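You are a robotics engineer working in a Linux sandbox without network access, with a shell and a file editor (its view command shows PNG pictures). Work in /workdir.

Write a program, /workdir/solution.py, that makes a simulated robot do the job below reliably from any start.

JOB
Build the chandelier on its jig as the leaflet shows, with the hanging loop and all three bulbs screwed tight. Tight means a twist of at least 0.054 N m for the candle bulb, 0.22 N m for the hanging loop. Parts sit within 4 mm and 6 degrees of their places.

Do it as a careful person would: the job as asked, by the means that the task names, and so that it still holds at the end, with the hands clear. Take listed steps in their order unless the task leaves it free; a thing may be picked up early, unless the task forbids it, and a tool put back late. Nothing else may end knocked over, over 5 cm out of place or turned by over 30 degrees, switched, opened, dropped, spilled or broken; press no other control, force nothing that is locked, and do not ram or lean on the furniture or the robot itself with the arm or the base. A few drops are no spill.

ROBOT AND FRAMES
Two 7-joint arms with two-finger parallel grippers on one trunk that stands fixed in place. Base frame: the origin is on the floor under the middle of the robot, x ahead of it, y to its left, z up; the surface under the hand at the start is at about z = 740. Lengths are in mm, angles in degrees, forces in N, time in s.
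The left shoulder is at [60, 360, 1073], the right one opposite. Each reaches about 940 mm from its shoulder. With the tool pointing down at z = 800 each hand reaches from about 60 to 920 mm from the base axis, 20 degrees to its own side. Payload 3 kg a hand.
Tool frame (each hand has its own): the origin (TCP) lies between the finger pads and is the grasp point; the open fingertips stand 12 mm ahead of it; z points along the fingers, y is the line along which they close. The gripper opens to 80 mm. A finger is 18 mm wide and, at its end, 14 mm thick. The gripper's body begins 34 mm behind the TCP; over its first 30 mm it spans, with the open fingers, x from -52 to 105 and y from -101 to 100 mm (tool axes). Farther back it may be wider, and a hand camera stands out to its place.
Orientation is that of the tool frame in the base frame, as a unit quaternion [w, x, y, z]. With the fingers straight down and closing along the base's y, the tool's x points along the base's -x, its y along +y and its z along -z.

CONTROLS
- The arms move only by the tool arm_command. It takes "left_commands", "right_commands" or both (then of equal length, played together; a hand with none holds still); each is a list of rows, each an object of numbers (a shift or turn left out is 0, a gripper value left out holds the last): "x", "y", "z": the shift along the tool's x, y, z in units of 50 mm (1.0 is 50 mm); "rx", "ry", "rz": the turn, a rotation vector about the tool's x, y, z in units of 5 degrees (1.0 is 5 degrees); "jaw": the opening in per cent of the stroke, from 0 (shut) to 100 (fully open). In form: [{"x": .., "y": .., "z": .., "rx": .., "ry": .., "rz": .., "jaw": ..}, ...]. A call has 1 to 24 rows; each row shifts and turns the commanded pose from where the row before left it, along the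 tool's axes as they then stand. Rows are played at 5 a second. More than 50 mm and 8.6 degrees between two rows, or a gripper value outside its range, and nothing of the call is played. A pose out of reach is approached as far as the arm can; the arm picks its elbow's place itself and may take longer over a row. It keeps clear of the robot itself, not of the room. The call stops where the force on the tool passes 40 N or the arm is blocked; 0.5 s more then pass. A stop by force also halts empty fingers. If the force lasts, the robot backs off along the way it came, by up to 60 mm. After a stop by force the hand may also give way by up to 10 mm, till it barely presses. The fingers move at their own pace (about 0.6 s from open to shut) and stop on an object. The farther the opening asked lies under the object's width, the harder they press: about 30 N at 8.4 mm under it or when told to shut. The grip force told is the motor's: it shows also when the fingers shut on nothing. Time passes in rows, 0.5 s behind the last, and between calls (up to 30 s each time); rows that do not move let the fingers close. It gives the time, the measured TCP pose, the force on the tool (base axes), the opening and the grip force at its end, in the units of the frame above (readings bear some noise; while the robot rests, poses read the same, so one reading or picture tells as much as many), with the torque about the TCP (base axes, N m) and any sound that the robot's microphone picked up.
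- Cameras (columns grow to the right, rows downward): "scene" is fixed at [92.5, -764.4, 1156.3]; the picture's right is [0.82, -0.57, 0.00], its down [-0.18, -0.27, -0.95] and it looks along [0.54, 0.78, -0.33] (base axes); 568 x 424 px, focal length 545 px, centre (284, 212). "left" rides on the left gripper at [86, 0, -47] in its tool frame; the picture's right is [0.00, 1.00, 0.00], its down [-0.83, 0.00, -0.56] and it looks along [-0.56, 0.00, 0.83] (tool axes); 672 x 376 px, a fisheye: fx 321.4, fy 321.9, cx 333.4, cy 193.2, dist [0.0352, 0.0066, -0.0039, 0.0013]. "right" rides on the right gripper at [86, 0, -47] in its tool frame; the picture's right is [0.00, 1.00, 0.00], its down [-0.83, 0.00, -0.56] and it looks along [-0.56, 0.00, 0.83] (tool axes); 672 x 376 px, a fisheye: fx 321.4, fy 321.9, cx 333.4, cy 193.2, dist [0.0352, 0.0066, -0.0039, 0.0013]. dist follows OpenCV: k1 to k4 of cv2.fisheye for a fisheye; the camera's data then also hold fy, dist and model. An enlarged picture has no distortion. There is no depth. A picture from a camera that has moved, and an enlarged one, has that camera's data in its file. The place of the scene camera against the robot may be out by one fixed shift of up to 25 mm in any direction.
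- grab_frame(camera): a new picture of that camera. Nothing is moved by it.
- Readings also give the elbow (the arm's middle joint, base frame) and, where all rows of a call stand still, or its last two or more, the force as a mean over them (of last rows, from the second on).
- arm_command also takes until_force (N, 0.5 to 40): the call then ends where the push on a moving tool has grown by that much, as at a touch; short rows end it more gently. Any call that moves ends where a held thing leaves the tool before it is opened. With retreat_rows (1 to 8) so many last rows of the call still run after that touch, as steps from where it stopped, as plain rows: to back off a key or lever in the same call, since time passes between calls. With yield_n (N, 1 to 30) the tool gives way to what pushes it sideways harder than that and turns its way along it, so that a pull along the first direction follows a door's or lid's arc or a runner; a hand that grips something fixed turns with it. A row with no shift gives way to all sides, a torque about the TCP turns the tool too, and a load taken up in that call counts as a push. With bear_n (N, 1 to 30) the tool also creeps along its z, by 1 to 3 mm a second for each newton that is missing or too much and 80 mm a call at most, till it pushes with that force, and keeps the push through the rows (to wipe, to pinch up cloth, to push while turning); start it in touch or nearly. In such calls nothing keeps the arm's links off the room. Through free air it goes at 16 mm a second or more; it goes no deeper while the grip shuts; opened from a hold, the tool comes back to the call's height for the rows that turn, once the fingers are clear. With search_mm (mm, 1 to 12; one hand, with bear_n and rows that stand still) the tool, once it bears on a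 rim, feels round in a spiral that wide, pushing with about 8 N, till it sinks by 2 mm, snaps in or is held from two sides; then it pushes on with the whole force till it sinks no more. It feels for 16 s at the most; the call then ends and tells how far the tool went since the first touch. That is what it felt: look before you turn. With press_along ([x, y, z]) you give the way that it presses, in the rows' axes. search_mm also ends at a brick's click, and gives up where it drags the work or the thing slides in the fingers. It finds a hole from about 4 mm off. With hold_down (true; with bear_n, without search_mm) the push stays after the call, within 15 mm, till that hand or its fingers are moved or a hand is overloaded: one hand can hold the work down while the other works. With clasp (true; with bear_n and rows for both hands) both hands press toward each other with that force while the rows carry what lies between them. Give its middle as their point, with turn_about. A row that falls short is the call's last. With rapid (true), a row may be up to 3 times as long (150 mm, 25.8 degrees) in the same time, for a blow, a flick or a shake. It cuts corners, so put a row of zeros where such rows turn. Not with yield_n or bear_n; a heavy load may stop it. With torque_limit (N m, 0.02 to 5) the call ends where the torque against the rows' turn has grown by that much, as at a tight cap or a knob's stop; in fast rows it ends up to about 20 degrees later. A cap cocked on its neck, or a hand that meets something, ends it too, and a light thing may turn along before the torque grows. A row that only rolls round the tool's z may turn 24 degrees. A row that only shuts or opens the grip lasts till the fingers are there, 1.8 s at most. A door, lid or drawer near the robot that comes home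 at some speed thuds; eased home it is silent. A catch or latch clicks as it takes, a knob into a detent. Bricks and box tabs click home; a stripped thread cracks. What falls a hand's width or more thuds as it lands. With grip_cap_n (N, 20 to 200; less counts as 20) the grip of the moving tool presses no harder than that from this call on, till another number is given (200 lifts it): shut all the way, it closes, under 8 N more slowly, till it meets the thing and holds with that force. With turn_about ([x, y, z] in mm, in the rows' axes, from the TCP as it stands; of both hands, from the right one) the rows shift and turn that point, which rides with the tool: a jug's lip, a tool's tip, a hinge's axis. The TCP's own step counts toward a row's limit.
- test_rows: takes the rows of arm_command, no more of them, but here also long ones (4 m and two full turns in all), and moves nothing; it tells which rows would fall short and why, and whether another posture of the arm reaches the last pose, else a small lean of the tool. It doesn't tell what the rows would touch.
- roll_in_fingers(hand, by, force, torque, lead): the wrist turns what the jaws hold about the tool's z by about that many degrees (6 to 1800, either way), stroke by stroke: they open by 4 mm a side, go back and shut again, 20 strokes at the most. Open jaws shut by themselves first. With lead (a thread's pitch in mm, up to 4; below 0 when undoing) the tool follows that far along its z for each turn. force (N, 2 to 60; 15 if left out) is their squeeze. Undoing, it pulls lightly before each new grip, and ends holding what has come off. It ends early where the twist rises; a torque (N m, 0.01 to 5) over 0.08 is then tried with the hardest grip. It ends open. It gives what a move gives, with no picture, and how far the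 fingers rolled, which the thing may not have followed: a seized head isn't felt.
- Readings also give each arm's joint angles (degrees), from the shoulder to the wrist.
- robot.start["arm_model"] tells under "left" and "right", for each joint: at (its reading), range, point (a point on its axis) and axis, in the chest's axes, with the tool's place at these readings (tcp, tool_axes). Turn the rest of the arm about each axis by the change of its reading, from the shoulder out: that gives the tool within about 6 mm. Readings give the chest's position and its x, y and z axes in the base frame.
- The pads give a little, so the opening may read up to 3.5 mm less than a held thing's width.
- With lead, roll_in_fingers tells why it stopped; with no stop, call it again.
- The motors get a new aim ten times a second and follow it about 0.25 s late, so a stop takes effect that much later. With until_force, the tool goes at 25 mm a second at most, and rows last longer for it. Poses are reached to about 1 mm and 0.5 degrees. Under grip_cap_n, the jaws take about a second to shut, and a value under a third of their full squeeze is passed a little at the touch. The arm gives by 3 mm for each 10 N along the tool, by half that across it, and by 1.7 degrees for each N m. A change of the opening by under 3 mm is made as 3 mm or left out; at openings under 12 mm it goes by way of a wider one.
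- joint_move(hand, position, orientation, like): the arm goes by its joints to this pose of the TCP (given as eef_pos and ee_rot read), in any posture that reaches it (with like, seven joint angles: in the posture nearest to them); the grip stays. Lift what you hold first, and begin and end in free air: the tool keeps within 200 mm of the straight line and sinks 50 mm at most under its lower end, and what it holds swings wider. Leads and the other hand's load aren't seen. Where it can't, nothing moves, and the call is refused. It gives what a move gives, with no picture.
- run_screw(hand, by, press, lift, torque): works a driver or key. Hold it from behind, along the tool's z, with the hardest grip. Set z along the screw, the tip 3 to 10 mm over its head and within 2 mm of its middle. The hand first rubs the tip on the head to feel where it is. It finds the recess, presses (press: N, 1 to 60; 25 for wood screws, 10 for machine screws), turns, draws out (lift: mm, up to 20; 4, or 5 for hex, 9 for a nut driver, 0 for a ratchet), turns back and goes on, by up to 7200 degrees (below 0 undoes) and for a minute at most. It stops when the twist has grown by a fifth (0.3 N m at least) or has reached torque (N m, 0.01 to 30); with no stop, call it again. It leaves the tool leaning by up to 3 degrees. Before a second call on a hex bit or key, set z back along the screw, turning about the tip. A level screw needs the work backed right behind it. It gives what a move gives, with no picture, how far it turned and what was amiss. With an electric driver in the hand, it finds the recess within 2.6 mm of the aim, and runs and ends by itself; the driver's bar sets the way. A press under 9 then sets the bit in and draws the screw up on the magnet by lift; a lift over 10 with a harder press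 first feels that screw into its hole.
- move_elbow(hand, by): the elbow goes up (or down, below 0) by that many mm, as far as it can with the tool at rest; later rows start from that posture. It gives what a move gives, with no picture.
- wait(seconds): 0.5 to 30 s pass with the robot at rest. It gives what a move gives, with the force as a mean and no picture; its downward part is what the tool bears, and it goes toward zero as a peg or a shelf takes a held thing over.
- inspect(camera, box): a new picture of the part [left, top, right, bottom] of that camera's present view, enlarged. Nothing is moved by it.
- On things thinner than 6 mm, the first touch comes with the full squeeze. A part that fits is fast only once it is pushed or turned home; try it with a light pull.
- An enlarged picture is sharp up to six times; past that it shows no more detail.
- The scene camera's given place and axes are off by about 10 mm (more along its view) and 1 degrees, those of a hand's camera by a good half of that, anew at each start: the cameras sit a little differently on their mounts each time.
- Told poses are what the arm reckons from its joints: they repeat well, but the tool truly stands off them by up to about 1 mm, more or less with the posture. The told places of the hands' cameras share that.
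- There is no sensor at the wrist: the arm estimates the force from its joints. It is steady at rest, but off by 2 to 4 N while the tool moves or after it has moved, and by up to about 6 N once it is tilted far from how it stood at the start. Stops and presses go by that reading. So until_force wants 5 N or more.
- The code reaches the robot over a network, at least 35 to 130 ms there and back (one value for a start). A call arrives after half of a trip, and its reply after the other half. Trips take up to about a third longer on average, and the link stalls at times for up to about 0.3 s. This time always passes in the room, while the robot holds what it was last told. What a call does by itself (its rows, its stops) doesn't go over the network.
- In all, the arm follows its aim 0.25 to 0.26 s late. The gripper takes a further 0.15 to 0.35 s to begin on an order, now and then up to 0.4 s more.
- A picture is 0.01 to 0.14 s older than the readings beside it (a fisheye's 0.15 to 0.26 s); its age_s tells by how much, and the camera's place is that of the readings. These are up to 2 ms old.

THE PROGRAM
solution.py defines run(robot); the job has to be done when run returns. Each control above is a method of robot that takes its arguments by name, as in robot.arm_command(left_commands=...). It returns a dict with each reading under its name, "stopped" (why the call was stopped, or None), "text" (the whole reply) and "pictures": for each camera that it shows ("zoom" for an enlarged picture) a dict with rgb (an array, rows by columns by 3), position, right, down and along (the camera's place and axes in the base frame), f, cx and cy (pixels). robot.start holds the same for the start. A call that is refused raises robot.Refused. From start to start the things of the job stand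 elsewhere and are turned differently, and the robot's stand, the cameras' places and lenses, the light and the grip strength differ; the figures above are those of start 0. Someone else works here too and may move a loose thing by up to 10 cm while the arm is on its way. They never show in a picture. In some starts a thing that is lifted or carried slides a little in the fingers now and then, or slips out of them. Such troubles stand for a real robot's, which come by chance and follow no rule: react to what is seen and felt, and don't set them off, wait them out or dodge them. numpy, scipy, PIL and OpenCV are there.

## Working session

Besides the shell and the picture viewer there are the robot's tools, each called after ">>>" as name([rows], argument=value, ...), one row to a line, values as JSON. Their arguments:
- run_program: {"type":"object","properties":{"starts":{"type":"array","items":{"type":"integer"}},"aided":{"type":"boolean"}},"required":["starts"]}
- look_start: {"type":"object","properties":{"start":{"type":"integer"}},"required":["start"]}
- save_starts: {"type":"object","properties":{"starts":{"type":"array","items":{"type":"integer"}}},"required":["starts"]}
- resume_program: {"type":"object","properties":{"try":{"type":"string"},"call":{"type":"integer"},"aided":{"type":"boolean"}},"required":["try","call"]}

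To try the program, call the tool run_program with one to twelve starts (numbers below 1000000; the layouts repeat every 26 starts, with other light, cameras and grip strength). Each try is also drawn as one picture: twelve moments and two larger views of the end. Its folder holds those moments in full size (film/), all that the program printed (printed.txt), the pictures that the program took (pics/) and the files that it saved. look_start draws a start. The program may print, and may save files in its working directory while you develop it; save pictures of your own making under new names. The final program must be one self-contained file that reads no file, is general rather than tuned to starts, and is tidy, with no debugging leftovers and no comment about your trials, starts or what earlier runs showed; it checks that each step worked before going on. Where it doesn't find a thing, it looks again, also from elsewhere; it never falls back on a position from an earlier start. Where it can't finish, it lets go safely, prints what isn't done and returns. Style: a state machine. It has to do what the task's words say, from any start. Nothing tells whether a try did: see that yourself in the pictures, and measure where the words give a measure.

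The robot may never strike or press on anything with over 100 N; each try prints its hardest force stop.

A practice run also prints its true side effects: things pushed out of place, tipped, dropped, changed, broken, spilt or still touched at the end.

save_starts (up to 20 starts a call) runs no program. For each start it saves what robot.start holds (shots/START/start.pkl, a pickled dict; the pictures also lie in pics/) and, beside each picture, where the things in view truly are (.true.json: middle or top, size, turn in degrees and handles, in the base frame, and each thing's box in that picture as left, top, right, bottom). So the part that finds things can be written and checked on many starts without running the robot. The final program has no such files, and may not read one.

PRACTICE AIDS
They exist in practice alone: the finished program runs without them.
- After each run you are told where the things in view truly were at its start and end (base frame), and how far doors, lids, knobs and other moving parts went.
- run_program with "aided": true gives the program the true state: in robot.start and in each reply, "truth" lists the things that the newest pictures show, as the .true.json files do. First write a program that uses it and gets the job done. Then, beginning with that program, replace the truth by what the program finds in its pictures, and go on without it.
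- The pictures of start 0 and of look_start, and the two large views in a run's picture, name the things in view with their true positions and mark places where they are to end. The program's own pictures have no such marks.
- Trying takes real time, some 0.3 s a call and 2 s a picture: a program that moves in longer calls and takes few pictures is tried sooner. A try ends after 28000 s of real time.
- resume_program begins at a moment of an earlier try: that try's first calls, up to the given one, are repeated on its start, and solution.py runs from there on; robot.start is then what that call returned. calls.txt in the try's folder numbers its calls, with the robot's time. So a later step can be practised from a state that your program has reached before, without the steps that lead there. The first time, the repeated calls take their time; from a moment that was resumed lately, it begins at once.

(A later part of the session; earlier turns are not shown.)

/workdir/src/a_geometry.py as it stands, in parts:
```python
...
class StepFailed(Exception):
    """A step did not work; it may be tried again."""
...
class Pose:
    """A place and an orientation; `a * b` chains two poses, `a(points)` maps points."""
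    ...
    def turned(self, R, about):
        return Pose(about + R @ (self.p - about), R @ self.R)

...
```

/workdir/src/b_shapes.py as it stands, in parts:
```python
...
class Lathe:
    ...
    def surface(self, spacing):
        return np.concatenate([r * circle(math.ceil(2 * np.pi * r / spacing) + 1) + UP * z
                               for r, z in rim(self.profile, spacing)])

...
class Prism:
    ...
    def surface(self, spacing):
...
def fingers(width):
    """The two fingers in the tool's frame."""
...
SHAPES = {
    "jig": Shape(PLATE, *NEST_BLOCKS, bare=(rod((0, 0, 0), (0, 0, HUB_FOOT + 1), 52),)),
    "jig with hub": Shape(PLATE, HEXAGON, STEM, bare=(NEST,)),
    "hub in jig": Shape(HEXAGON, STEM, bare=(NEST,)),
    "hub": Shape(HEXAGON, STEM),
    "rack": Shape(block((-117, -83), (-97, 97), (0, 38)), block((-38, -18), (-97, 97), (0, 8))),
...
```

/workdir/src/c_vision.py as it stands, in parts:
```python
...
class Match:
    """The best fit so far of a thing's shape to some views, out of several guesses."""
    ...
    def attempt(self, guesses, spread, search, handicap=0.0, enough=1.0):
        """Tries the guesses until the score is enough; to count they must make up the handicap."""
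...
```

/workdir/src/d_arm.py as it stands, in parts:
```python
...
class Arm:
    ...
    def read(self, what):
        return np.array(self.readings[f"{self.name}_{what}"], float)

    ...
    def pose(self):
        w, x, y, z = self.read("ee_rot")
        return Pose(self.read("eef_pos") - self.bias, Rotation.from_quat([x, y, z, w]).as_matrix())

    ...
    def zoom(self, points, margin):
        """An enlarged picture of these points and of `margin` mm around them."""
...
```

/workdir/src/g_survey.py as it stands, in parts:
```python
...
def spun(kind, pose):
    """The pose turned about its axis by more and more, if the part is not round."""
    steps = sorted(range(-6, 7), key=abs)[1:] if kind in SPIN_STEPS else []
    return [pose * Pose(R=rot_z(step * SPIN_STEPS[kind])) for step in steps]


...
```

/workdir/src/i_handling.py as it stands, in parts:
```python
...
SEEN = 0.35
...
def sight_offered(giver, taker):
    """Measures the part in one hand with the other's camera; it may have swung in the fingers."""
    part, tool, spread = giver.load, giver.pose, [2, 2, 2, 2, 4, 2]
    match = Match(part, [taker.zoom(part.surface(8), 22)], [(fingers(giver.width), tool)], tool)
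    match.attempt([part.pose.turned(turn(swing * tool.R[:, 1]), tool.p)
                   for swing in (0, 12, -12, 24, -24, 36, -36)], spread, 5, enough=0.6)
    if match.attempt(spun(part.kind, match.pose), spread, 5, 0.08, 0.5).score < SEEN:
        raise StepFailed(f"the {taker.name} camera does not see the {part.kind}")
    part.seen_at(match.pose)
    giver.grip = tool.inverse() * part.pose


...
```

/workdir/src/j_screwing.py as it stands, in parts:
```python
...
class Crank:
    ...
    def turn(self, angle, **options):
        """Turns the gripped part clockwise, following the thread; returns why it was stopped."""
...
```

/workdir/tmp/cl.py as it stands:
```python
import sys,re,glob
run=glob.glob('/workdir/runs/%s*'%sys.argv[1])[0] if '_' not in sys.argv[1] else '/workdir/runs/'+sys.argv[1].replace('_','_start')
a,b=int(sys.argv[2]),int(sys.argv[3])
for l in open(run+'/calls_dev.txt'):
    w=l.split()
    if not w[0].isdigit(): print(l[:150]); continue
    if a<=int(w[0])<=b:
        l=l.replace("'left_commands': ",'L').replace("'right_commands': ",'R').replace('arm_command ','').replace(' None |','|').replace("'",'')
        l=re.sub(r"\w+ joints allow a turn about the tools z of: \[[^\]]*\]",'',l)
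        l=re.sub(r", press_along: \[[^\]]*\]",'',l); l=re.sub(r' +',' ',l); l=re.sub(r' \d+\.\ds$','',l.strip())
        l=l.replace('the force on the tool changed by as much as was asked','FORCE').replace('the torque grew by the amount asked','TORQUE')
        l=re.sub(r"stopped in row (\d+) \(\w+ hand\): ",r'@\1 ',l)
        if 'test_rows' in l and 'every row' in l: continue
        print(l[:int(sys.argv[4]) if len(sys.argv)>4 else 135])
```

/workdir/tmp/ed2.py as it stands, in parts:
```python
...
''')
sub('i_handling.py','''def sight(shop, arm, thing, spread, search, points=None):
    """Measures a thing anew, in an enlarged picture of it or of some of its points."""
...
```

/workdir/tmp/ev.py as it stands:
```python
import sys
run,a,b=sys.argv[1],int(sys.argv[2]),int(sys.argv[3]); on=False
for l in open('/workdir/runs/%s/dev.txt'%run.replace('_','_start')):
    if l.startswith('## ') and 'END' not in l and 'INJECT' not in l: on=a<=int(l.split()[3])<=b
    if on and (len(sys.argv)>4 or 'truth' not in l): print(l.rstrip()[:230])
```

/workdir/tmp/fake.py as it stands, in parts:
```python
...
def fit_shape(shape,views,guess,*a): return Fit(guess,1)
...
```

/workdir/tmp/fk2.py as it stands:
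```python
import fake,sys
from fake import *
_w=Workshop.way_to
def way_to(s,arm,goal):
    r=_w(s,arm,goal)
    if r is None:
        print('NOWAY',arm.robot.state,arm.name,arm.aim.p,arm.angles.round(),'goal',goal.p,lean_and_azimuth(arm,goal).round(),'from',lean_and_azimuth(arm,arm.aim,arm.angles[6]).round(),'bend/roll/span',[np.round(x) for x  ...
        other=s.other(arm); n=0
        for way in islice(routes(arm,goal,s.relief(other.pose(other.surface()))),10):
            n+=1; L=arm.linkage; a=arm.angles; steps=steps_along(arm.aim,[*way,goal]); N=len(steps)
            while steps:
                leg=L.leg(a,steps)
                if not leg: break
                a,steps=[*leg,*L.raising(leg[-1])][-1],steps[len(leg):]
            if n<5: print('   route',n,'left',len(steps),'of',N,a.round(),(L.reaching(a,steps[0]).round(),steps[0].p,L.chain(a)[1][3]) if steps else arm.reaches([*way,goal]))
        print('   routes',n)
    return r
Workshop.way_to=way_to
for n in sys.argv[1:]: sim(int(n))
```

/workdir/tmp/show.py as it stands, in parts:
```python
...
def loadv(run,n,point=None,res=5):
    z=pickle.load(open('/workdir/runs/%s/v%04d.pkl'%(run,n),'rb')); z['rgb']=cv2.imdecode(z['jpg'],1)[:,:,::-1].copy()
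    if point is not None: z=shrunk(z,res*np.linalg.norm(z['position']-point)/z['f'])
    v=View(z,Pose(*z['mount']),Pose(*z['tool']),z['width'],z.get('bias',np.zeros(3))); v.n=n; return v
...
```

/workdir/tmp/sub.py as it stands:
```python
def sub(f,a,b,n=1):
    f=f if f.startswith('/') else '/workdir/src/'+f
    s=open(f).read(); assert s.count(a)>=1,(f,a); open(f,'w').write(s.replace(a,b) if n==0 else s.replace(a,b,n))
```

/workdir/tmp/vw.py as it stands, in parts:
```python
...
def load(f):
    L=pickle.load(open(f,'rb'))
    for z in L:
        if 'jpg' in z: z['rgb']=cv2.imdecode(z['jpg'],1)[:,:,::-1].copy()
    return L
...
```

View /workdir/tmp/a.png

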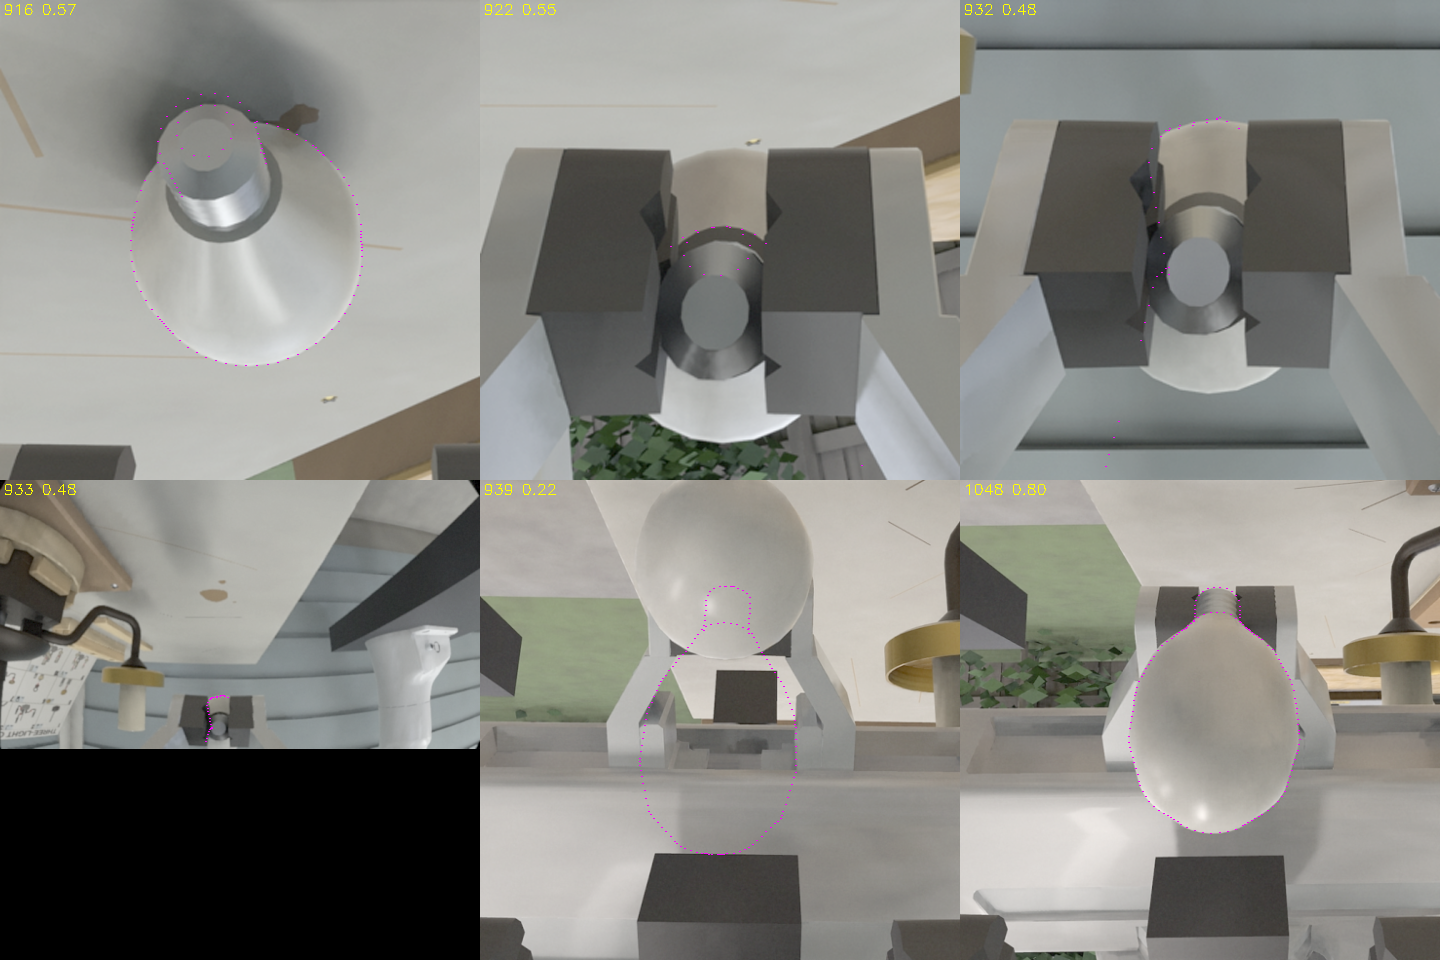

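```bash
cd /workdir/tmp; python3 - <<'E'
from sub import sub
sub('i_handling.py','''    match = Match(part, [taker.zoom(part.surface(8), 22)], [(fingers(giver.width), tool)], tool)
    match.attempt([part.pose.turned(turn(swing * tool.R[:, 1]), tool.p)
                   for swing in (0, 12, -12, 24, -24, 36, -36)], spread, 5, enough=0.6)
    if match.attempt(spun(part.kind, match.pose), spread, 5, 0.08, 0.5).score < SEEN:
        raise StepFailed(f"the {taker.name} camera does not see the {part.kind}")
''','''    for margin, widest in ((22, 36), (70, 108)):
        view = taker.zoom(part.surface(8), margin)
        match = Match(part, [view], [(fingers(giver.width), tool)], tool)
        swings = sorted(range(-widest, widest + 1, 12), key=abs)
        match.attempt([part.pose.turned(turn(swing * tool.R[:, 1]), tool.p) for swing in swings],
                      spread, 5, enough=0.6)
        if match.attempt(spun(part.kind, match.pose), spread, 5, 0.08, 0.5).score > 0.45:
            break
    if match.score < SEEN:
        raise StepFailed(f"the {taker.name} camera does not see the {part.kind}")
''')
E
cat > t36.py <<'E'
from show import *
F=pickle.load(open('/workdir/runs/046_start123/fits.pkl','rb'))
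g=[f for f in F if f[1]==[939]][0][2]; pose=Pose(*g); v=loadv('046_start123',939); tool=loadv('046_start123',933).tool
for sw in range(-108,109,12):
    f=fit_shape(SHAPES['bulb'],[v],pose.turned(turn(sw*tool.R[:,1]),tool.p),[2,2,2,2,4,2],tool,[(fingers(9.6),tool)],5); print(sw,'%.2f'%f.score,end='; ')
import glob
S=[]
for d in glob.glob('/workdir/runs/04[456]*'):
    L=open(d+'/dev.txt').read().split('## ')
    C={int(l.split()[0]):l for l in open(d+'/calls_dev.txt') if l[0].isdigit()}
    for blk in L:
        if blk.startswith('hand_over'):
            fits=[(l.split()[1],int(l.split('[')[1].split(']')[0].split(',')[0]),float(l.split()[-1])) for l in blk.split('\n') if l.startswith('   fit')]
            if not fits: continue
            cam=lambda n:'left' in C[n].split('box')[0]
            n=next((n for k,n,s in fits if cam(n)!=cam(fits[0][1])),None)
            if n: S.append((fits[0][0][:2],max(s for k,m,s in fits if m==n)))
print(sorted(S,key=lambda x:x[1])[:20],len(S))
E
python3 t36.py; python3 ev.py 046_109 585 700 | grep -v "^   fit" | cut -c1-200; python3 cl.py 046_109 636 656 220
```

```text
-108 0.26; -96 0.12; -84 0.16; -72 0.15; -60 0.19; -48 0.21; -36 0.17; -24 0.22; -12 0.18; 0 0.17; 12 0.19; 24 0.20; 36 0.18; 48 0.43; 60 0.44; 72 0.07; 84 0.04; 96 0.07; 108 0.04; [('bu', 0.22), ('bu', 0.25), ('bu', 0.26), ('bu', 0.59), ('lo', 0.59), ('bu', 0.6), ('bu', 0.61), ('lo', 0.63), ('bu', 0.63), ('lo', 0.63), ('bu', 0.63), ('lo', 0.64), ('lo', 0.64), ('lo', 0.64), ('lo', 0.64), ('lo', 0.65), ('bu', 0.65), ('bu', 0.65), ('lo', 0.65), ('bu', 0.65)] 75
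## insert call 597 t 940.7 cup
## recover call 599 t 943.5 cup TROUBLE: the left arm did not get through: stopped in row 10 (left hand): the held thing left the tool; the commanded pose is now the measured one
## search call 600 t 944.6 cup
## plan call 626 t 979.1 cup
   PLAN cup [601.7 313.1 739.6] left az 150 tilt 30 Hold(height=15, width=60, aside=0, gap=9) left seat 10.5
## fetch call 626 t 979.1 cup
## insert call 638 t 994.1 cup
## recover call 654 t 1012.0 cup TROUBLE: the cup does not go on
## insert call 655 t 1013.1 cup
## plan call 668 t 1028.7 cup
   PLAN cup [503.1  64.  739.6] right az 160 tilt 0 Hold(height=15, width=60, aside=0, gap=9) right seat 3.7
## fetch call 668 t 1028.7 cup
## insert call 688 t 1057.3 cup
636 992.9 {L1} p [600.7 312.1 757.1] F [ 0.4 -0.5 -1.1] M [0.08, 0.21, 0.21] w 58.6 38.5 None q [9, 43, -1, 102, -12, 64, -14] e [333, 317, 1248] |
637 994.1 {L3} p [599.8 312. 792.5] F [ 0.4 0.1 -1.2] M [0.18, 0.0, -0.08] w 58.6 38.5 None q [9, 39, -1, 104, -12, 66, -14] e [319, 320, 1268] |
638 inspect {camera: left, box: [201, 192, 458, 376]}
640 999.2 {L21} p [790.2 35.1 912. ] F [-1.2 1.9 -1.4] M [-0.38, 0.08, 0.03] w 58.6 38.9 None q [17, 58, 1, 54, 32, 68, 86] e [358, 266, 1168] |
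641 1001.0 {L6} p [790.2 35.2 911.8] F [-1.1 2. -1.5] M [-0.37, 0.11, 0.01] w 58.6 39.1 None q [17, 58, 1, 54, 32, 68, 86] e [358, 266, 1168] |
642 inspect {camera: left, box: [199, 192, 455, 376]}
643 inspect {camera: left, box: [277, 154, 368, 247]}
644 1002.3 {L2} p [786.2 -2.2 911.2] F [-0.4 1.8 -1.3] M [-0.23, 0.07, 0.03] w 58.6 38.6 None q [20, 62, 2, 49, 32, 68, 89] e [358, 251, 1149] |
645 1003.2 {L1, until_force: 12} p [786.6 -3.3 903. ] F [0.6 0. 0.6] M [-0.04, 0.15, 0.13] w 58.6 39.4 None q [20, 63, 2, 48, 32, 68, 89] e [359, 250, 1144] |
646 1003.9 {L1, until_force: 12} p [788. -2.5 898.1] F [ 0.4 0.5 -0.3] M [-0.26, -0.07, 0.07] w 58.6 39.0 None q [20, 64, 2, 47, 32, 68, 89] e [360, 250, 1140] |
647 1004.7 {L1, until_force: 12} p [786.6 -4.3 891.9] F [-0.6 0.8 -0.4] M [-0.16, -0.11, 0.04] w 58.6 38.7 None q [20, 64, 2, 48, 32, 67, 89] e [360, 250, 1138] |
648 1006.0 {L22, until_force: 5} p [785.8 -3.7 888.8] F [-1.2 -0.6 -0.2] M [0.09, -0.06, -0.06] w 58.6 39.0 @3 FORCE; the commanded pose now lies on the rows line, as far along as the tool got q [20, 64, 2, 48, 32, 67, 8
649 1007.2 {L21, until_force: 5} p [784.7 -3.4 886.8] F [-1.4 1.4 -0.8] M [-0.03, 0.07, -0.04] w 58.6 38.8 @3 FORCE; the commanded pose now lies on the rows line, as far along as the tool got q [20, 64, 2, 49, 32, 66, 88
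650 1008.4 {L20, until_force: 5} p [784.9 -3.4 883.2] F [-2. 0.5 -0.7] M [-0.1, 0.01, 0.12] w 58.6 38.6 @3 FORCE; the commanded pose now lies on the rows line, as far along as the tool got q [20, 64, 2, 48, 32, 67, 88] e
651 1009.4 {L19, until_force: 5} p [784.9 -3.3 882.8] F [-2.4 -0.2 -1. ] M [-0.12, -0.17, 0.02] w 58.6 39.5 @2 FORCE; the commanded pose now lies on the rows line, as far along as the tool got q [20, 64, 2, 50, 32, 66, 8
652 1010.2 {L19, until_force: 5} p [784.7 -3.2 882.6] F [-1.5 0.7 -1.4] M [-0.24, -0.06, 0.11] w 58.6 38.0 @2 FORCE; the commanded pose now lies on the rows line, as far along as the tool got q [20, 64, 2, 50, 32, 66, 88
653 1011.1 {L19, until_force: 5} p [784.8 -3.2 882.3] F [-1. 1.3 -0.6] M [-0.26, -0.08, 0.07] w 58.6 38.9 @2 FORCE; the commanded pose now lies on the rows line, as far along as the tool got q [20, 64, 2, 50, 32, 66, 88]
654 1012.0 {L18, until_force: 5} p [784.9 -3.2 882. ] F [-1.9 0.9 -1.5] M [-0.18, -0.1, 0.05] w 58.6 39.9 @2 FORCE; the commanded pose now lies on the rows line, as far along as the tool got q [20, 64, 2, 50, 32, 66, 88]
655 1013.1 wait {seconds: 0.5} p [ 399.4 -469.8 1079.9] F [0.8 0.9 0.6] M [-0.12, 0.18, 0.04] w 46.0 0.0 None q [-16, -35, -1, 151, -1, 64, -17] e [-49, -330, 1379] |
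```

```bash
cd /workdir && python3 build.py && wc -l solution.py && cd tmp && python3 lint.py x | grep -v "unused local"; cat ../build.py; ls
```

```text
2831 lines
2830 solution.py
unused finish
unused give_up
unused put_aside
unused recover
unused screw
import sys,glob
parts=[open(f).read().rstrip('\n')+'\n' for f in sorted(glob.glob('/workdir/src/*.py'))]
parts+=[open('/workdir/tmp/'+f).read() for f in sys.argv[1:]]
src='\n\n'.join(parts)
compile(src,'solution.py','exec')
open('/workdir/solution.py','w').write(src)
print(len(src.split('\n')),'lines')
a.png
a.txt
a0.png
a15.png
b.png
b.txt
base.py
c.png
cal0.pkl
cal1.py
cal2.py
cal3.py
cal4.pkl
cal4.py
cal5.py
chance.txt
cl.py
dev.py
e1.py
e2.py
e3.py
e4.py
e5.py
ed1.py
ed2.py
ed3.py
ev.py
fake.py
fk.py
fk2.py
fk3.py
fk4.py
fk5.py
fk_10.txt
fk_21.txt
fk_3.txt
fk_5.txt
full.py
g1.py
g2.py
g3.py
grid.py
ik1.py
ik2.py
ik3.py
ik4.py
inject.py
jigs.pkl
lib.py
lint.py
m.png
m.py
mc.py
mc0.pkl
mc1.pkl
mc13.pkl
mc14.pkl
mc15.pkl
mc16.pkl
mc17.pkl
mc18.pkl
mc19.pkl
mc2.pkl
mc3.pkl
mc4.pkl
mc5.pkl
mc6.pkl
mc7.pkl
mc8.pkl
mc9.pkl
mon.txt
mont.py
o1.txt
o2.txt
opt.py
p1.py
p2.py
pe.py
ph.py
pq.py
prof
ps.py
q1.py
q2.py
q20.py
q21.py
q22.py
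q23.py
q24.py
q25.py
q25b.py
q26.py
q3.py
q4.py
q5.py
q6.py
q7.py
q8.py
resume.txt
s0.bak
scenes.png
sf.py
show.py
slips.py
slips2.py
slips3.py
src_bak_0430
src_bak_0530
src_bak_0750
stats.py
stock0.pkl
stock1.pkl
stock10.pkl
stock11.pkl
stock12.pkl
stock13.pkl
stock14.pkl
stock15.pkl
stock16.pkl
stock17.pkl
stock18.pkl
stock19.pkl
stock2.pkl
stock20.pkl
stock21.pkl
stock22.pkl
stock23.pkl
stock24.pkl
stock25.pkl
stock3.pkl
stock4.pkl
stock5.pkl
stock6.pkl
stock7.pkl
stock8.pkl
stock9.pkl
sub.py
sv.py
t1.py
t10.py
t11.py
t12.py
t13.py
t2.py
t20.py
t21.py
t22.py
t23.py
t24.py
t3.py
t30.py
t31.py
t32.py
t33.py
t34.py
t35.py
t36.py
t4.py
t5.py
t6.py
t7.py
t8.py
t9.py
top.py
tu.py
tw.py
u1.py
u2.py
u3.py
u4.py
u5.py
vw.py
x0.py
x1.py
x2.py
x3.py
x4.py
x5.py
x6.py
```

```bash
cd /workdir/tmp && (for l in 10 3; do timeout 280 python3 fk2.py $l > fk_$l.txt 2>&1; done &  for l in 5 21; do timeout 280 python3 fk2.py $l > fk_$l.txt 2>&1; done; wait); for l in 10 3 5 21; do echo == $l; tail -n 6 fk_$l.txt | cut -c1-200; done
```

```text
== 10
The chandelier is built.
10 jig [710. 100.] 49s t 1469 {'test': 110, 'short': 0, 'cmd': 704, 'joint': 147, 'wait': 24} elbow -237 fetch:cup/l/502 q6 -6 fetch:hub/l/174 q3 42 screw:loop/l/493 link -6 insert:sleeve/l/578 hop 5 
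     calr7 ov5 call7 ov5 (cupL0:18) (hubL0:17) (shadeL45:26) (bulbL30:39) (loopL32:58) (shadeR0:12)
== 3
The chandelier is built.
3 jig [660.  52.] 41s t 1266 {'test': 102, 'short': 0, 'cmd': 616, 'joint': 116, 'wait': 24} elbow -183 fetch:cup/l/397 q6 -9 fetch:loop/r/336 q3 48 screw:bulb/r/662 link -5 insert:sleeve/l/488 hop 5 
     calr7 ov5 call7 ov5 (coverR0:23) (sleeveL10:11) (bulbL27:30) (shadeR20:11)
== 5
The chandelier is built.
5 jig [660.   0.] 38s t 1297 {'test': 107, 'short': 0, 'cmd': 621, 'joint': 126, 'wait': 24} elbow -162 fetch:cup/l/387 q6 -12 put_aside:arm/r/150 q3 50 fetch:cup/r/375 link -9 insert:sleeve/r/487 hop
     calr7 ov5 call7 ov5 (coverR0:21) (shadeR0:6) (bulbR15:14)
== 21
The chandelier is built.
21 jig [ 459. -150.] 33s t 1253 {'test': 99, 'short': 0, 'cmd': 608, 'joint': 139, 'wait': 24} elbow -22 fetch:arm/l/134 q6 -14 put_aside:bulb/r/693 q3 37 fetch:bulb/l/604 link -23 insert:sleeve/l/475
     calr7 ov5 call7 ov5 (loopR12:10) (shadeR0:11)
```

```bash
cd /workdir && sed -n 1,520p solution.py
```

```text
"""Builds the three-light chandelier on its jig, in the order of the leaflet.

Lengths are in mm, angles in degrees, forces in N. Parts are found and measured with the hand
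cameras, by fitting the outlines of their known shapes to the pictures.
"""
import math
from collections import Counter, namedtuple
from contextlib import suppress
from enum import Enum, auto
from functools import lru_cache
from itertools import islice, product

import cv2
import numpy as np
from scipy import ndimage
from scipy.optimize import least_squares
from scipy.spatial import cKDTree
from scipy.spatial.transform import Rotation

UP = np.array([0.0, 0.0, 1.0])
HANDS = ("left", "right")


class StepFailed(Exception):
    """A step did not work; it may be tried again."""


class CannotFinish(Exception):
    """The job cannot go on."""


# ---------------------------------------------------------------------------------------------
# Geometry
# ---------------------------------------------------------------------------------------------

def vec(*values):
    return np.array(values, float)


def unit(v):
    v = np.asarray(v, float)
    return v / np.maximum(np.linalg.norm(v, axis=-1, keepdims=True), 1e-9)


def across(v, axis):
    """The direction of what is left of v at right angles to the unit vector `axis`."""
    return unit(v - (v * axis).sum(-1, keepdims=True) * axis)


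def turn(rotvec):
    return Rotation.from_rotvec(rotvec, degrees=True).as_matrix()


def turn_of(matrix):
    return Rotation.from_matrix(matrix).as_rotvec(degrees=True)


def rot_x(angle):
    return turn([angle, 0, 0])


def rot_y(angle):
    return turn([0, angle, 0])


def rot_z(angle):
    return turn([0, 0, angle])


def heading(angle):
    return vec(math.cos(math.radians(angle)), math.sin(math.radians(angle)), 0)


def bearing(v):
    return math.degrees(math.atan2(v[1], v[0]))


def wrap(angle, period=360.0):
    return (angle + period / 2) % period - period / 2


def angle_between(a, b):
    return math.degrees(math.acos(np.clip(unit(a) @ unit(b), -1, 1)))


def aligning(a, b):
    """The least turn that takes direction a to direction b."""
    return turn(unit(np.cross(a, b)) * angle_between(a, b))


def flat_distance(a, b):
    return math.hypot(a[0] - b[0], a[1] - b[1])


class Pose:
    """A place and an orientation; `a * b` chains two poses, `a(points)` maps points."""

    def __init__(self, p=(0, 0, 0), R=None):
        self.p = np.array(p, float)
        self.R = np.eye(3) if R is None else np.array(R, float)

    def __mul__(self, other):
        return Pose(self(other.p), self.R @ other.R)

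    def __call__(self, points):
        return np.asarray(points, float) @ self.R.T + self.p

    def inverse(self):
        return Pose(-self.R.T @ self.p, self.R.T)

    def shifted(self, by):
        return Pose(self.p + by, self.R)

    def turned(self, R, about):
        return Pose(about + R @ (self.p - about), R @ self.R)

    def toward(self, other, share):
        return Pose(self.p + share * (other.p - self.p),
                    turn(share * turn_of(other.R @ self.R.T)) @ self.R)

    @property
    def axis(self):
        return self.R[:, 2]


def small_pose(six):
    return Pose(six[:3], turn(six[3:]))


def tool_rotation(azimuth, tilt=0.0):
    """Fingers down, the camera's side toward `azimuth` and raised by `tilt`."""
    return rot_z(azimuth) @ np.diag([1.0, -1.0, -1.0]) @ rot_y(tilt)


# ---------------------------------------------------------------------------------------------
# Shapes
# ---------------------------------------------------------------------------------------------

def dotted(a, b, spacing):
    count = max(1, round(np.linalg.norm(b - a) / spacing))
    points = a + np.outer((np.arange(count) + 0.5) / count, b - a)
    return points, np.tile(unit(b - a), (count, 1))


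def rim(polygon, spacing):
    """Points all round a polygon, its corners among them."""
    return np.concatenate([np.linspace(a, b, math.ceil(np.linalg.norm(b - a) / spacing), False)
                           for a, b in zip(polygon, np.roll(polygon, -1, 0))])


def circle(count):
    around = np.linspace(0, 2 * np.pi, count, False)
    return np.c_[np.cos(around), np.sin(around), 0 * around]


class Lathe:
    """A solid of revolution about z; its (radius, z) profile runs counter-clockwise."""
    CELL = 0.2

    def __init__(self, profile, creases=(), pose=None):
        self.profile = np.array(profile, float)
        self.creases = creases
        self.pose = pose or Pose()
        self.low = self.profile[:, 1].min() - 1
        cells = (self.profile - [0, self.low]) / self.CELL
        mask = np.zeros(cells.max(0).astype(int)[::-1] + 8, np.uint8)
        cv2.fillPoly(mask, [np.round(cells).astype(np.int32)], 1)
        self.mask = cv2.erode(mask, np.ones((5, 5), np.uint8)) > 0
        step = np.roll(self.profile, -1, 0) - self.profile
        self.normals = unit(np.c_[step[:, 1], -step[:, 0]])

    def contains(self, points):
        row = ((points[..., 2] - self.low) / self.CELL + 0.5).astype(int)
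        col = (np.hypot(points[..., 0], points[..., 1]) / self.CELL + 0.5).astype(int)
        rows, cols = self.mask.shape
        return self.mask[np.clip(row, 0, rows - 1), np.clip(col, 0, cols - 1)]

    def surface(self, spacing):
        return np.concatenate([r * circle(math.ceil(2 * np.pi * r / spacing) + 1) + UP * z
                               for r, z in rim(self.profile, spacing)])

    def outline(self, eye, spacing):
        """Points and tangents of the limbs and creases that face `eye`."""
        found = []
        reach, toward = math.hypot(eye[0], eye[1]), math.atan2(eye[1], eye[0])
        for i, (r, z) in enumerate(self.profile):
            r_next, z_next = self.profile[(i + 1) % len(self.profile)]
            nr, nz = self.normals[i]
            if abs(nr) * reach > 1e-6 and r + r_next > 0:
                cosine = (nr * r - nz * (eye[2] - z)) / (nr * reach)
                for side in (-1, 1) if abs(cosine) < 1 else ():
                    out = heading(math.degrees(toward + side * math.acos(cosine)))
                    found.append(dotted(out * r + UP * z, out * r_next + UP * z_next, spacing))
            if r > 0:
                out = circle(max(8, int(2 * np.pi * r / spacing)))
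                before, after = (n[0] * (out @ eye - r) + n[1] * (eye[2] - z) > 0
                                 for n in (self.normals[i - 1], self.normals[i]))
                out = out[before | after if i in self.creases else before ^ after]
                found.append((out * r + UP * z, np.cross(UP, out)))
        return found


class Prism:
    """A convex, counter-clockwise polygon drawn out along z."""

    def __init__(self, polygon, low, high, pose=None):
        self.polygon = np.array(polygon, float)
        self.low, self.high = low, high
        self.pose = pose or Pose()
        step = np.roll(self.polygon, -1, 0) - self.polygon
        self.normals = unit(np.c_[step[:, 1], -step[:, 0]])
        self.offsets = (self.normals * self.polygon).sum(1)

    def contains(self, points):
        within = (points[..., :2] @ self.normals.T < self.offsets - 0.4).all(-1)
        return within & (points[..., 2] > self.low + 0.4) & (points[..., 2] < self.high - 0.4)

    def surface(self, spacing):
        edge = rim(self.polygon, spacing)
        lines = [np.arange(low, high, spacing) for low, high in zip(edge.min(0), edge.max(0))]
        face = np.stack(np.meshgrid(*lines), -1).reshape(-1, 2)
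        face = face[(face @ self.normals.T < self.offsets - 1).all(1)]
        levels = np.linspace(self.low, self.high, math.ceil((self.high - self.low) / spacing) + 1)
        layers = [(edge, z) for z in levels] + [(face, self.low), (face, self.high)]
        return np.concatenate([np.c_[flat, np.full(len(flat), z)] for flat, z in layers])

    def outline(self, eye, spacing):
        found = []
        facing = self.normals @ eye[:2] > self.offsets
        for i, a in enumerate(self.polygon):
            b = self.polygon[(i + 1) % len(self.polygon)]
            if facing[i] != facing[i - 1]:
                found.append(dotted(vec(*a, self.low), vec(*a, self.high), spacing))
            for z, seen in ((self.low, eye[2] < self.low), (self.high, eye[2] > self.high)):
                if seen != facing[i]:
                    found.append(dotted(vec(*a, z), vec(*b, z), spacing))
        return found


class Shape:
    """Solids joined into one part. `bare` solids only hide things and give no edges."""

    def __init__(self, *solids, bare=(), clear=False):
        self.solids, self.bare, self.clear = solids, bare, clear
        self.surfaces = {}
        points = self.surface(8)
        self.middle = (points.min(0) + points.max(0)) / 2
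        self.radius = np.linalg.norm(points - self.middle, axis=1).max()

    def surface(self, spacing):
        if spacing not in self.surfaces:
            self.surfaces[spacing] = np.concatenate([solid.pose(solid.surface(spacing))
                                                     for solid in (*self.solids, *self.bare)])
        return self.surfaces[spacing]

    def hides(self, points):
        hidden = np.zeros(points.shape[:-1], bool)
        for solid in (*self.solids, *self.bare):
            hidden |= solid.contains(solid.pose.inverse()(points))
        return hidden

    def outline(self, eye, spacing):
        points, tangents = [], []
        for solid in self.solids:
            for p, t in solid.outline(solid.pose.inverse()(eye), spacing):
                points.append(solid.pose(p))
                tangents.append(t @ solid.pose.R.T)
        return np.concatenate(points), np.concatenate(tangents)


def tube(inner, outer, height, creases=(3,)):
    return Lathe([(inner, 0), (outer, 0), (outer, height), (inner, height)], creases)


def rod(a, b, radius):
    a, b = np.array(a, float), np.array(b, float)
    length = np.linalg.norm(b - a)
    return Lathe([(0, 0), (radius, 0), (radius, length), (0, length)],
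                 pose=Pose(a, aligning(UP, b - a)))


def block(x, y, z, pose=None):
    return Prism([(x[0], y[0]), (x[1], y[0]), (x[1], y[1]), (x[0], y[1])], *z, pose)


def torus(radius, thickness, pose):
    return Lathe(thickness * circle(12)[:, :2] + [radius, 0], pose=pose)


ALONG_X = Pose(R=[[0, 0, 1], [1, 0, 0], [0, 1, 0]])


def fingers(width):
    """The two fingers in the tool's frame."""
    edge = width / 2
    sections = ([(0, -9), (14, -9), (14, 10), (0, 10)],
                [(18, -27), (26, -27), (14, -9), (8, -9)],
                [(12, -45), (26, -45), (26, -27), (12, -27)])
    solids = []
    for section in sections:
        solids.append(Prism([(edge + y, z) for y, z in section], -10.5, 10.5, ALONG_X))
        solids.append(Prism([(-edge - y, z) for y, z in section[::-1]], -10.5, 10.5, ALONG_X))
    return Shape(*solids)


GRIPPER = Shape(
    Prism([(-34, -21), (-34, 21), (-50, 30), (-112, 33), (-112, -33), (-50, -30)], -103, 103,
          Pose(R=[[0, 1, 0], [0, 0, 1], [1, 0, 0]])),
    block((-53, -30), (-19, 19), (-83, -41)),
    block((71, 109), (-15, 15), (-86, -43)),
    block((28, 80), (-13, 13), (-102, -68)),
    rod((0, 0, -250), (0, 0, -110), 47))

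# The forearm's frame lies in the wrist; y points to the robot's middle and z away from the elbow.
FOREARM_LINK = Shape(
    rod((0, -60, 0), (0, 133, 0), 54),
    Prism([(-60, 0), (-60, -280), (70, -280), (120, -160), (133, 0)], -54, 54, ALONG_X))

# The frames of jig and hub lie on the table under the stem; that of any other part in its foot.
HUB_FOOT, NEST_TOP, HUB_TOP, STEM_TOP, POCKET_RADIUS = 30.0, 41.0, 58.0, 213.0, 24.0
ARM_SPAN, POST_TOP, POST_SEAT = 100.0, 110.0, 55.0

PLATE, NEST = block((-65, 65), (-75, 75), (0, 11)), rod((0, 0, 0), (0, 0, NEST_TOP), 50)
NEST_BLOCKS = [block((41.2, 49), (-15.3, 15.3), (HUB_FOOT, NEST_TOP), Pose(R=rot_z(60 * i)))
               for i in range(6)]
HEXAGON = Prism([46.19 * heading(30 + 60 * i)[:2] for i in range(6)], HUB_FOOT, HUB_TOP)
STEM = Lathe([(0, HUB_TOP), (5, HUB_TOP), (5, STEM_TOP - 17), (4.8, STEM_TOP - 16),
              (4.8, STEM_TOP - 0.8), (4, STEM_TOP), (0, STEM_TOP)])
POST = Lathe([(0, 42), (4, 42), (13, 50), (13, POST_SEAT), (8.9, POST_SEAT), (8.9, 95.7),
              (8.9, 108), (7.9, POST_TOP), (6.7, POST_TOP), (6.7, 98), (0, 98)], (5, 8))
PEG = block((-ARM_SPAN - 7, -ARM_SPAN + 7), (-7, 7), (15, 48))
ARM_BENDS = ([(0, 44), (0, 20)], [(-16, 5), (-38, 5)], [(-51, 14), (-65, 34)],
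             [(-76, 41), (-93, 41)])

SHAPES = {
    "jig": Shape(PLATE, *NEST_BLOCKS, bare=(rod((0, 0, 0), (0, 0, HUB_FOOT + 1), 52),)),
    "jig with hub": Shape(PLATE, HEXAGON, STEM, bare=(NEST,)),
    "hub in jig": Shape(HEXAGON, STEM, bare=(NEST,)),
    "hub": Shape(HEXAGON, STEM),
    "rack": Shape(block((-117, -83), (-97, 97), (0, 38)), block((-38, -18), (-97, 97), (0, 8))),
    "strip": Shape(block((-20, 20), (-95, 95), (0, 15))),
    "leaflet": Shape(block((0, 2), (-210, 210), (4, 305), Pose(R=rot_y(29.5)))),
    "arm": Shape(POST, PEG, *(rod((a[0], 0, a[1]), (b[0], 0, b[1]), 4.2) for a, b in ARM_BENDS)),
    "cover": Shape(Lathe([(5.5, 0), (41, 0), (41, 1.7), (35, 8.4), (24, 13.9), (12, 16.4), (12, 30),
                          (5.5, 30)], (6, 7))),
    "column": Shape(tube(5.5, 11, 75)),
    "collar": Shape(Lathe([(6.5, 0), (10, 0), (15, 3), (18, 8), (18, 16), (15, 21), (10, 24),
                           (6.5, 24)], (7,))),
    "loop": Shape(Lathe([(6.6, 0), (13, 0), (13, 14.2), (11, 18.2), (0, 18.2), (0, 13), (5.3, 13),
                         (5.3, 1.3)], (0, 1, 7)), torus(14, 3, Pose((0, 0, 33.4), rot_y(90)))),
    "cup": Shape(Lathe([(9.4, 0), (29, 0), (30, 1), (30, 13.8), (29.8, 13.8), (27.8, 3.4),
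                        (9.4, 3.4)], (3, 6))),
    "sleeve": Shape(Lathe([(9.3, 0), (12.5, 0), (12.5, 51), (10.3, 51), (9.3, 50)], (2, 4))),
    "bulb": Shape(Lathe([(0, 0), (3, 0), (5.3, 2), (5.3, 14), (6.6, 14), (9.3, 20), (14, 29),
                         (16, 36.5), (16, 47), (13.3, 56), (7.5, 62), (2, 64), (0, 64)], (1,))),
    "shade": Shape(Lathe([(0, 0), (27, 0), (27, 110), (0, 110)]), clear=True),
}


# ---------------------------------------------------------------------------------------------
# Pictures and outline fitting
# ---------------------------------------------------------------------------------------------

def sample(image, uv):
    """The picture's values at any array of (column, row) places."""
    flat = uv.reshape(-1, 2).astype(np.float32)
    padded = np.concatenate([flat, np.zeros((-len(flat) % 1024, 2), np.float32)])
    values = cv2.remap(image, padded.reshape(-1, 1024, 2), None, cv2.INTER_LINEAR,
                       borderMode=cv2.BORDER_REPLICATE)
    return values.reshape(-1, *image.shape[2:])[:len(flat)].reshape(uv.shape[:-1] + image.shape[2:])


# Each material's test on the logarithms of brightness, yellowness and redness.
MATERIALS = {
    "black": lambda bright, yellow, red: (bright < -0.8) & (yellow < 0.3),
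    "brass": lambda bright, yellow, red: yellow > 0.36,
    "wood": lambda bright, yellow, red: (yellow > 0.14) & (red > 0.05),
    "cream": lambda bright, yellow, red: (abs(yellow - 0.13) < 0.095) & (red < 0.1) & (bright > -1),
    "white": lambda bright, yellow, red: bright > 0.05,
}


def shrunk(data, scale):
    """A picture and its camera's data at a smaller scale."""
    rgb = cv2.resize(data["rgb"], None, fx=scale, fy=scale, interpolation=cv2.INTER_AREA)
    cx, cy = ((data[key] + 0.5) * scale - 0.5 for key in ("cx", "cy"))
    return dict(data, rgb=rgb, f=data["f"] * scale, cx=cx, cy=cy)


class Lens:
    """A pinhole or fisheye camera at a pose."""

    def __init__(self, data, pose):
        self.data, self.pose = data, pose
        self.f = data["f"]
        self.size = vec(data["rgb"].shape[1], data["rgb"].shape[0])

    def project(self, points):
        local = self.pose.inverse()(points)
        off = np.maximum(np.hypot(local[..., 0], local[..., 1]), 1e-9)
        if self.data.get("model") == "fisheye":
            angle = np.arctan2(off, local[..., 2])
            scale = angle * np.polyval([*self.data["dist"][::-1], 1], angle ** 2) / off
        else:
            scale = 1 / np.maximum(local[..., 2], 1e-3)
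        focal = vec(self.f, self.data.get("fy", self.f))
        return local[..., :2] * scale[..., None] * focal + vec(self.data["cx"], self.data["cy"])

    def shows(self, uv, margin=3):
        return ((uv > margin) & (uv < self.size - 1 - margin)).all(-1)


class View(Lens):
    """A hand camera's picture, with the camera's corrected pose and the tool's pose."""

    def __init__(self, data, mount, tool, width, bias):
        axes = np.array([data["right"], data["down"], data["along"]]).T
        self.told = Pose(data["position"] - bias, Rotation.from_matrix(axes).as_matrix())
        super().__init__(data, self.told * mount)
        self.rgb, self.tool, self.fingers = data["rgb"], tool, fingers(width)
        self.masks = {}

    @lru_cache(maxsize=16)
    def gradients(self, blur):
        """Slopes of brightness and of two colour differences, in units of a clear edge."""
        red, green, blue = np.sqrt(self.rgb.astype(np.float32) + 6).transpose(2, 0, 1)
        layers = np.dstack([(red + green + blue) / 3, 1.5 * (red + green - 2 * blue),
                            1.5 * (red - green)])
        layers = cv2.GaussianBlur(layers, (0, 0), blur)
        slopes = np.stack([cv2.Sobel(layers, cv2.CV_32F, *order, scale=1 / 8)
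                           for order in ((1, 0), (0, 1))])
        noise = np.median(np.abs(slopes[:, ::4, ::4]), axis=(0, 1, 2))
        slopes /= 6 * noise + 0.03 / blur
        return slopes

    def shows_material(self, material, uv):
        """Whether a material's colour, judged against the table's, is seen near these places."""
        if material not in self.masks:
            small = cv2.resize(self.rgb, None, fx=0.25, fy=0.25, interpolation=cv2.INTER_AREA)
            small = cv2.morphologyEx(cv2.blur(small, (3, 3)), cv2.MORPH_CLOSE, np.ones((15, 15)))
            table = cv2.resize(cv2.medianBlur(small, 25), self.rgb.shape[1::-1])
            ratio = (cv2.GaussianBlur(self.rgb, (0, 0), 1.5) + 6.0) / (table + 6.0)
            red, green, blue = np.log(ratio).transpose(2, 0, 1)
            mask = MATERIALS[material](green, green - blue, red - green).astype(np.uint8)
            self.masks[material] = cv2.dilate(cv2.erode(mask, np.ones((3, 3))), np.ones((13, 13)))
        return sample(self.masks[material], uv) > 0

    def edge_strength(self, uv, normals, blur):
        """How clearly an edge with these normals passes through these places (0 upward)."""
        across, down = (sample(slope, uv) for slope in self.gradients(blur))
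        nx, ny = normals[..., :1], normals[..., 1:]
        over = np.linalg.norm(across * nx + down * ny, axis=-1)
        along = np.linalg.norm(across * ny - down * nx, axis=-1)
        return np.maximum(over - 1.5 * np.maximum(along - 0.4, 0), 0)


SIGHT_STEPS = np.r_[0:12:0.6, 12:60:1.2, 60:250:4.0]
FINGER_STEPS = np.arange(70, 135, 2.0)
Fit = namedtuple("Fit", "pose score")


def score_of(fit):
    return fit.score


def picture_normals(view, pose, points, tangents):
    ends = view.project(pose([points, points + 0.1 * tangents]))
    return unit(ends[1] - ends[0])[:, ::-1] * (1, -1)


def visible_outline(shape, pose, view, others=(), spacing=1.0):
    """Outline points that the view shows, in the shape's frame, and their picture normals."""
    points, tangents = shape.outline(pose.inverse()(view.pose.p), spacing)
    world = pose(points)
    uv = view.project(world)
    keep = view.shows(uv, 6)
    toward = unit(view.pose.p - world)
    sight = world[:, None] + toward[:, None] * SIGHT_STEPS[:, None]
    for other, at in ((shape, pose), *others):
        offset = at(other.middle) - world
        along = np.clip((offset * toward).sum(1, keepdims=True), 0, None)
        near = keep & (np.linalg.norm(offset - along * toward, axis=1) < other.radius)
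        if not other.clear and near.any():
            keep[near] = ~other.hides(at.inverse()(sight[near])).any(1)
    near_hand = view.pose.p - toward[:, None] * FINGER_STEPS[:, None]
    nearer = FINGER_STEPS < np.linalg.norm(world - view.pose.p, axis=1)[:, None] + 2
    keep &= ~(view.fingers.hides(view.tool.inverse()(near_hand)) & nearer).any(1)
    return points[keep], picture_normals(view, pose, points[keep], tangents[keep])


def best_shift(view, uv, normals, reach):
    """The shift in the picture, up to `reach` pixels, that lays the outline on most edges."""
    step = 1.5 if reach < 14 else 3.0 if reach < 60 else 4.5
    line = np.arange(-math.ceil(reach / step), math.ceil(reach / step) + 1) * step
    shifts = np.stack(np.meshgrid(line, line), -1).reshape(-1, 2)
    shifts = shifts[np.hypot(*shifts.T) <= reach + step]
    some = slice(None, None, max(1, len(uv) // 130))
    strength = view.edge_strength(uv[some] + shifts[:, None], normals[some], step * 0.7)
    score = (strength / (strength + 1.5)).mean(1)
    return shifts[np.argmax(score * (1 - 0.15 * (np.hypot(*shifts.T) / reach) ** 2))]


def nearest_edges(view, uv, normals, reach):
    """For each outline point the distance along its normal to the best edge, and its weight."""
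    blur = 1.2 if reach < 6 else 2.1
    offsets = np.arange(-reach, reach + 0.1, 0.5)
    places = uv[:, None] + normals[:, None] * offsets[:, None]
    strength = view.edge_strength(places, normals[:, None], blur)
    peak = (strength[:, 1:-1] >= strength[:, :-2]) & (strength[:, 1:-1] > strength[:, 2:])
    merit = peak * strength[:, 1:-1] / (strength[:, 1:-1] + 1.5)
    best = np.argmax(merit * np.exp(-0.7 * (offsets[1:-1] / reach) ** 2), axis=1)
    rows = np.arange(len(uv))
    left, middle, right = (strength[rows, best + i] for i in range(3))
    between = 0.25 * (left - right) / np.minimum(left - 2 * middle + right, -1e-6)
    weight = peak[rows, best] * middle ** 2 / (middle ** 2 + 1.0)
    return offsets[best + 1] + np.clip(between, -0.5, 0.5), weight


def fit_shape(shape, views, guess, spread, frame=None, others=(), search=0.0):
    """Moves `guess` until the shape's outline lies on the edges in the views.
```

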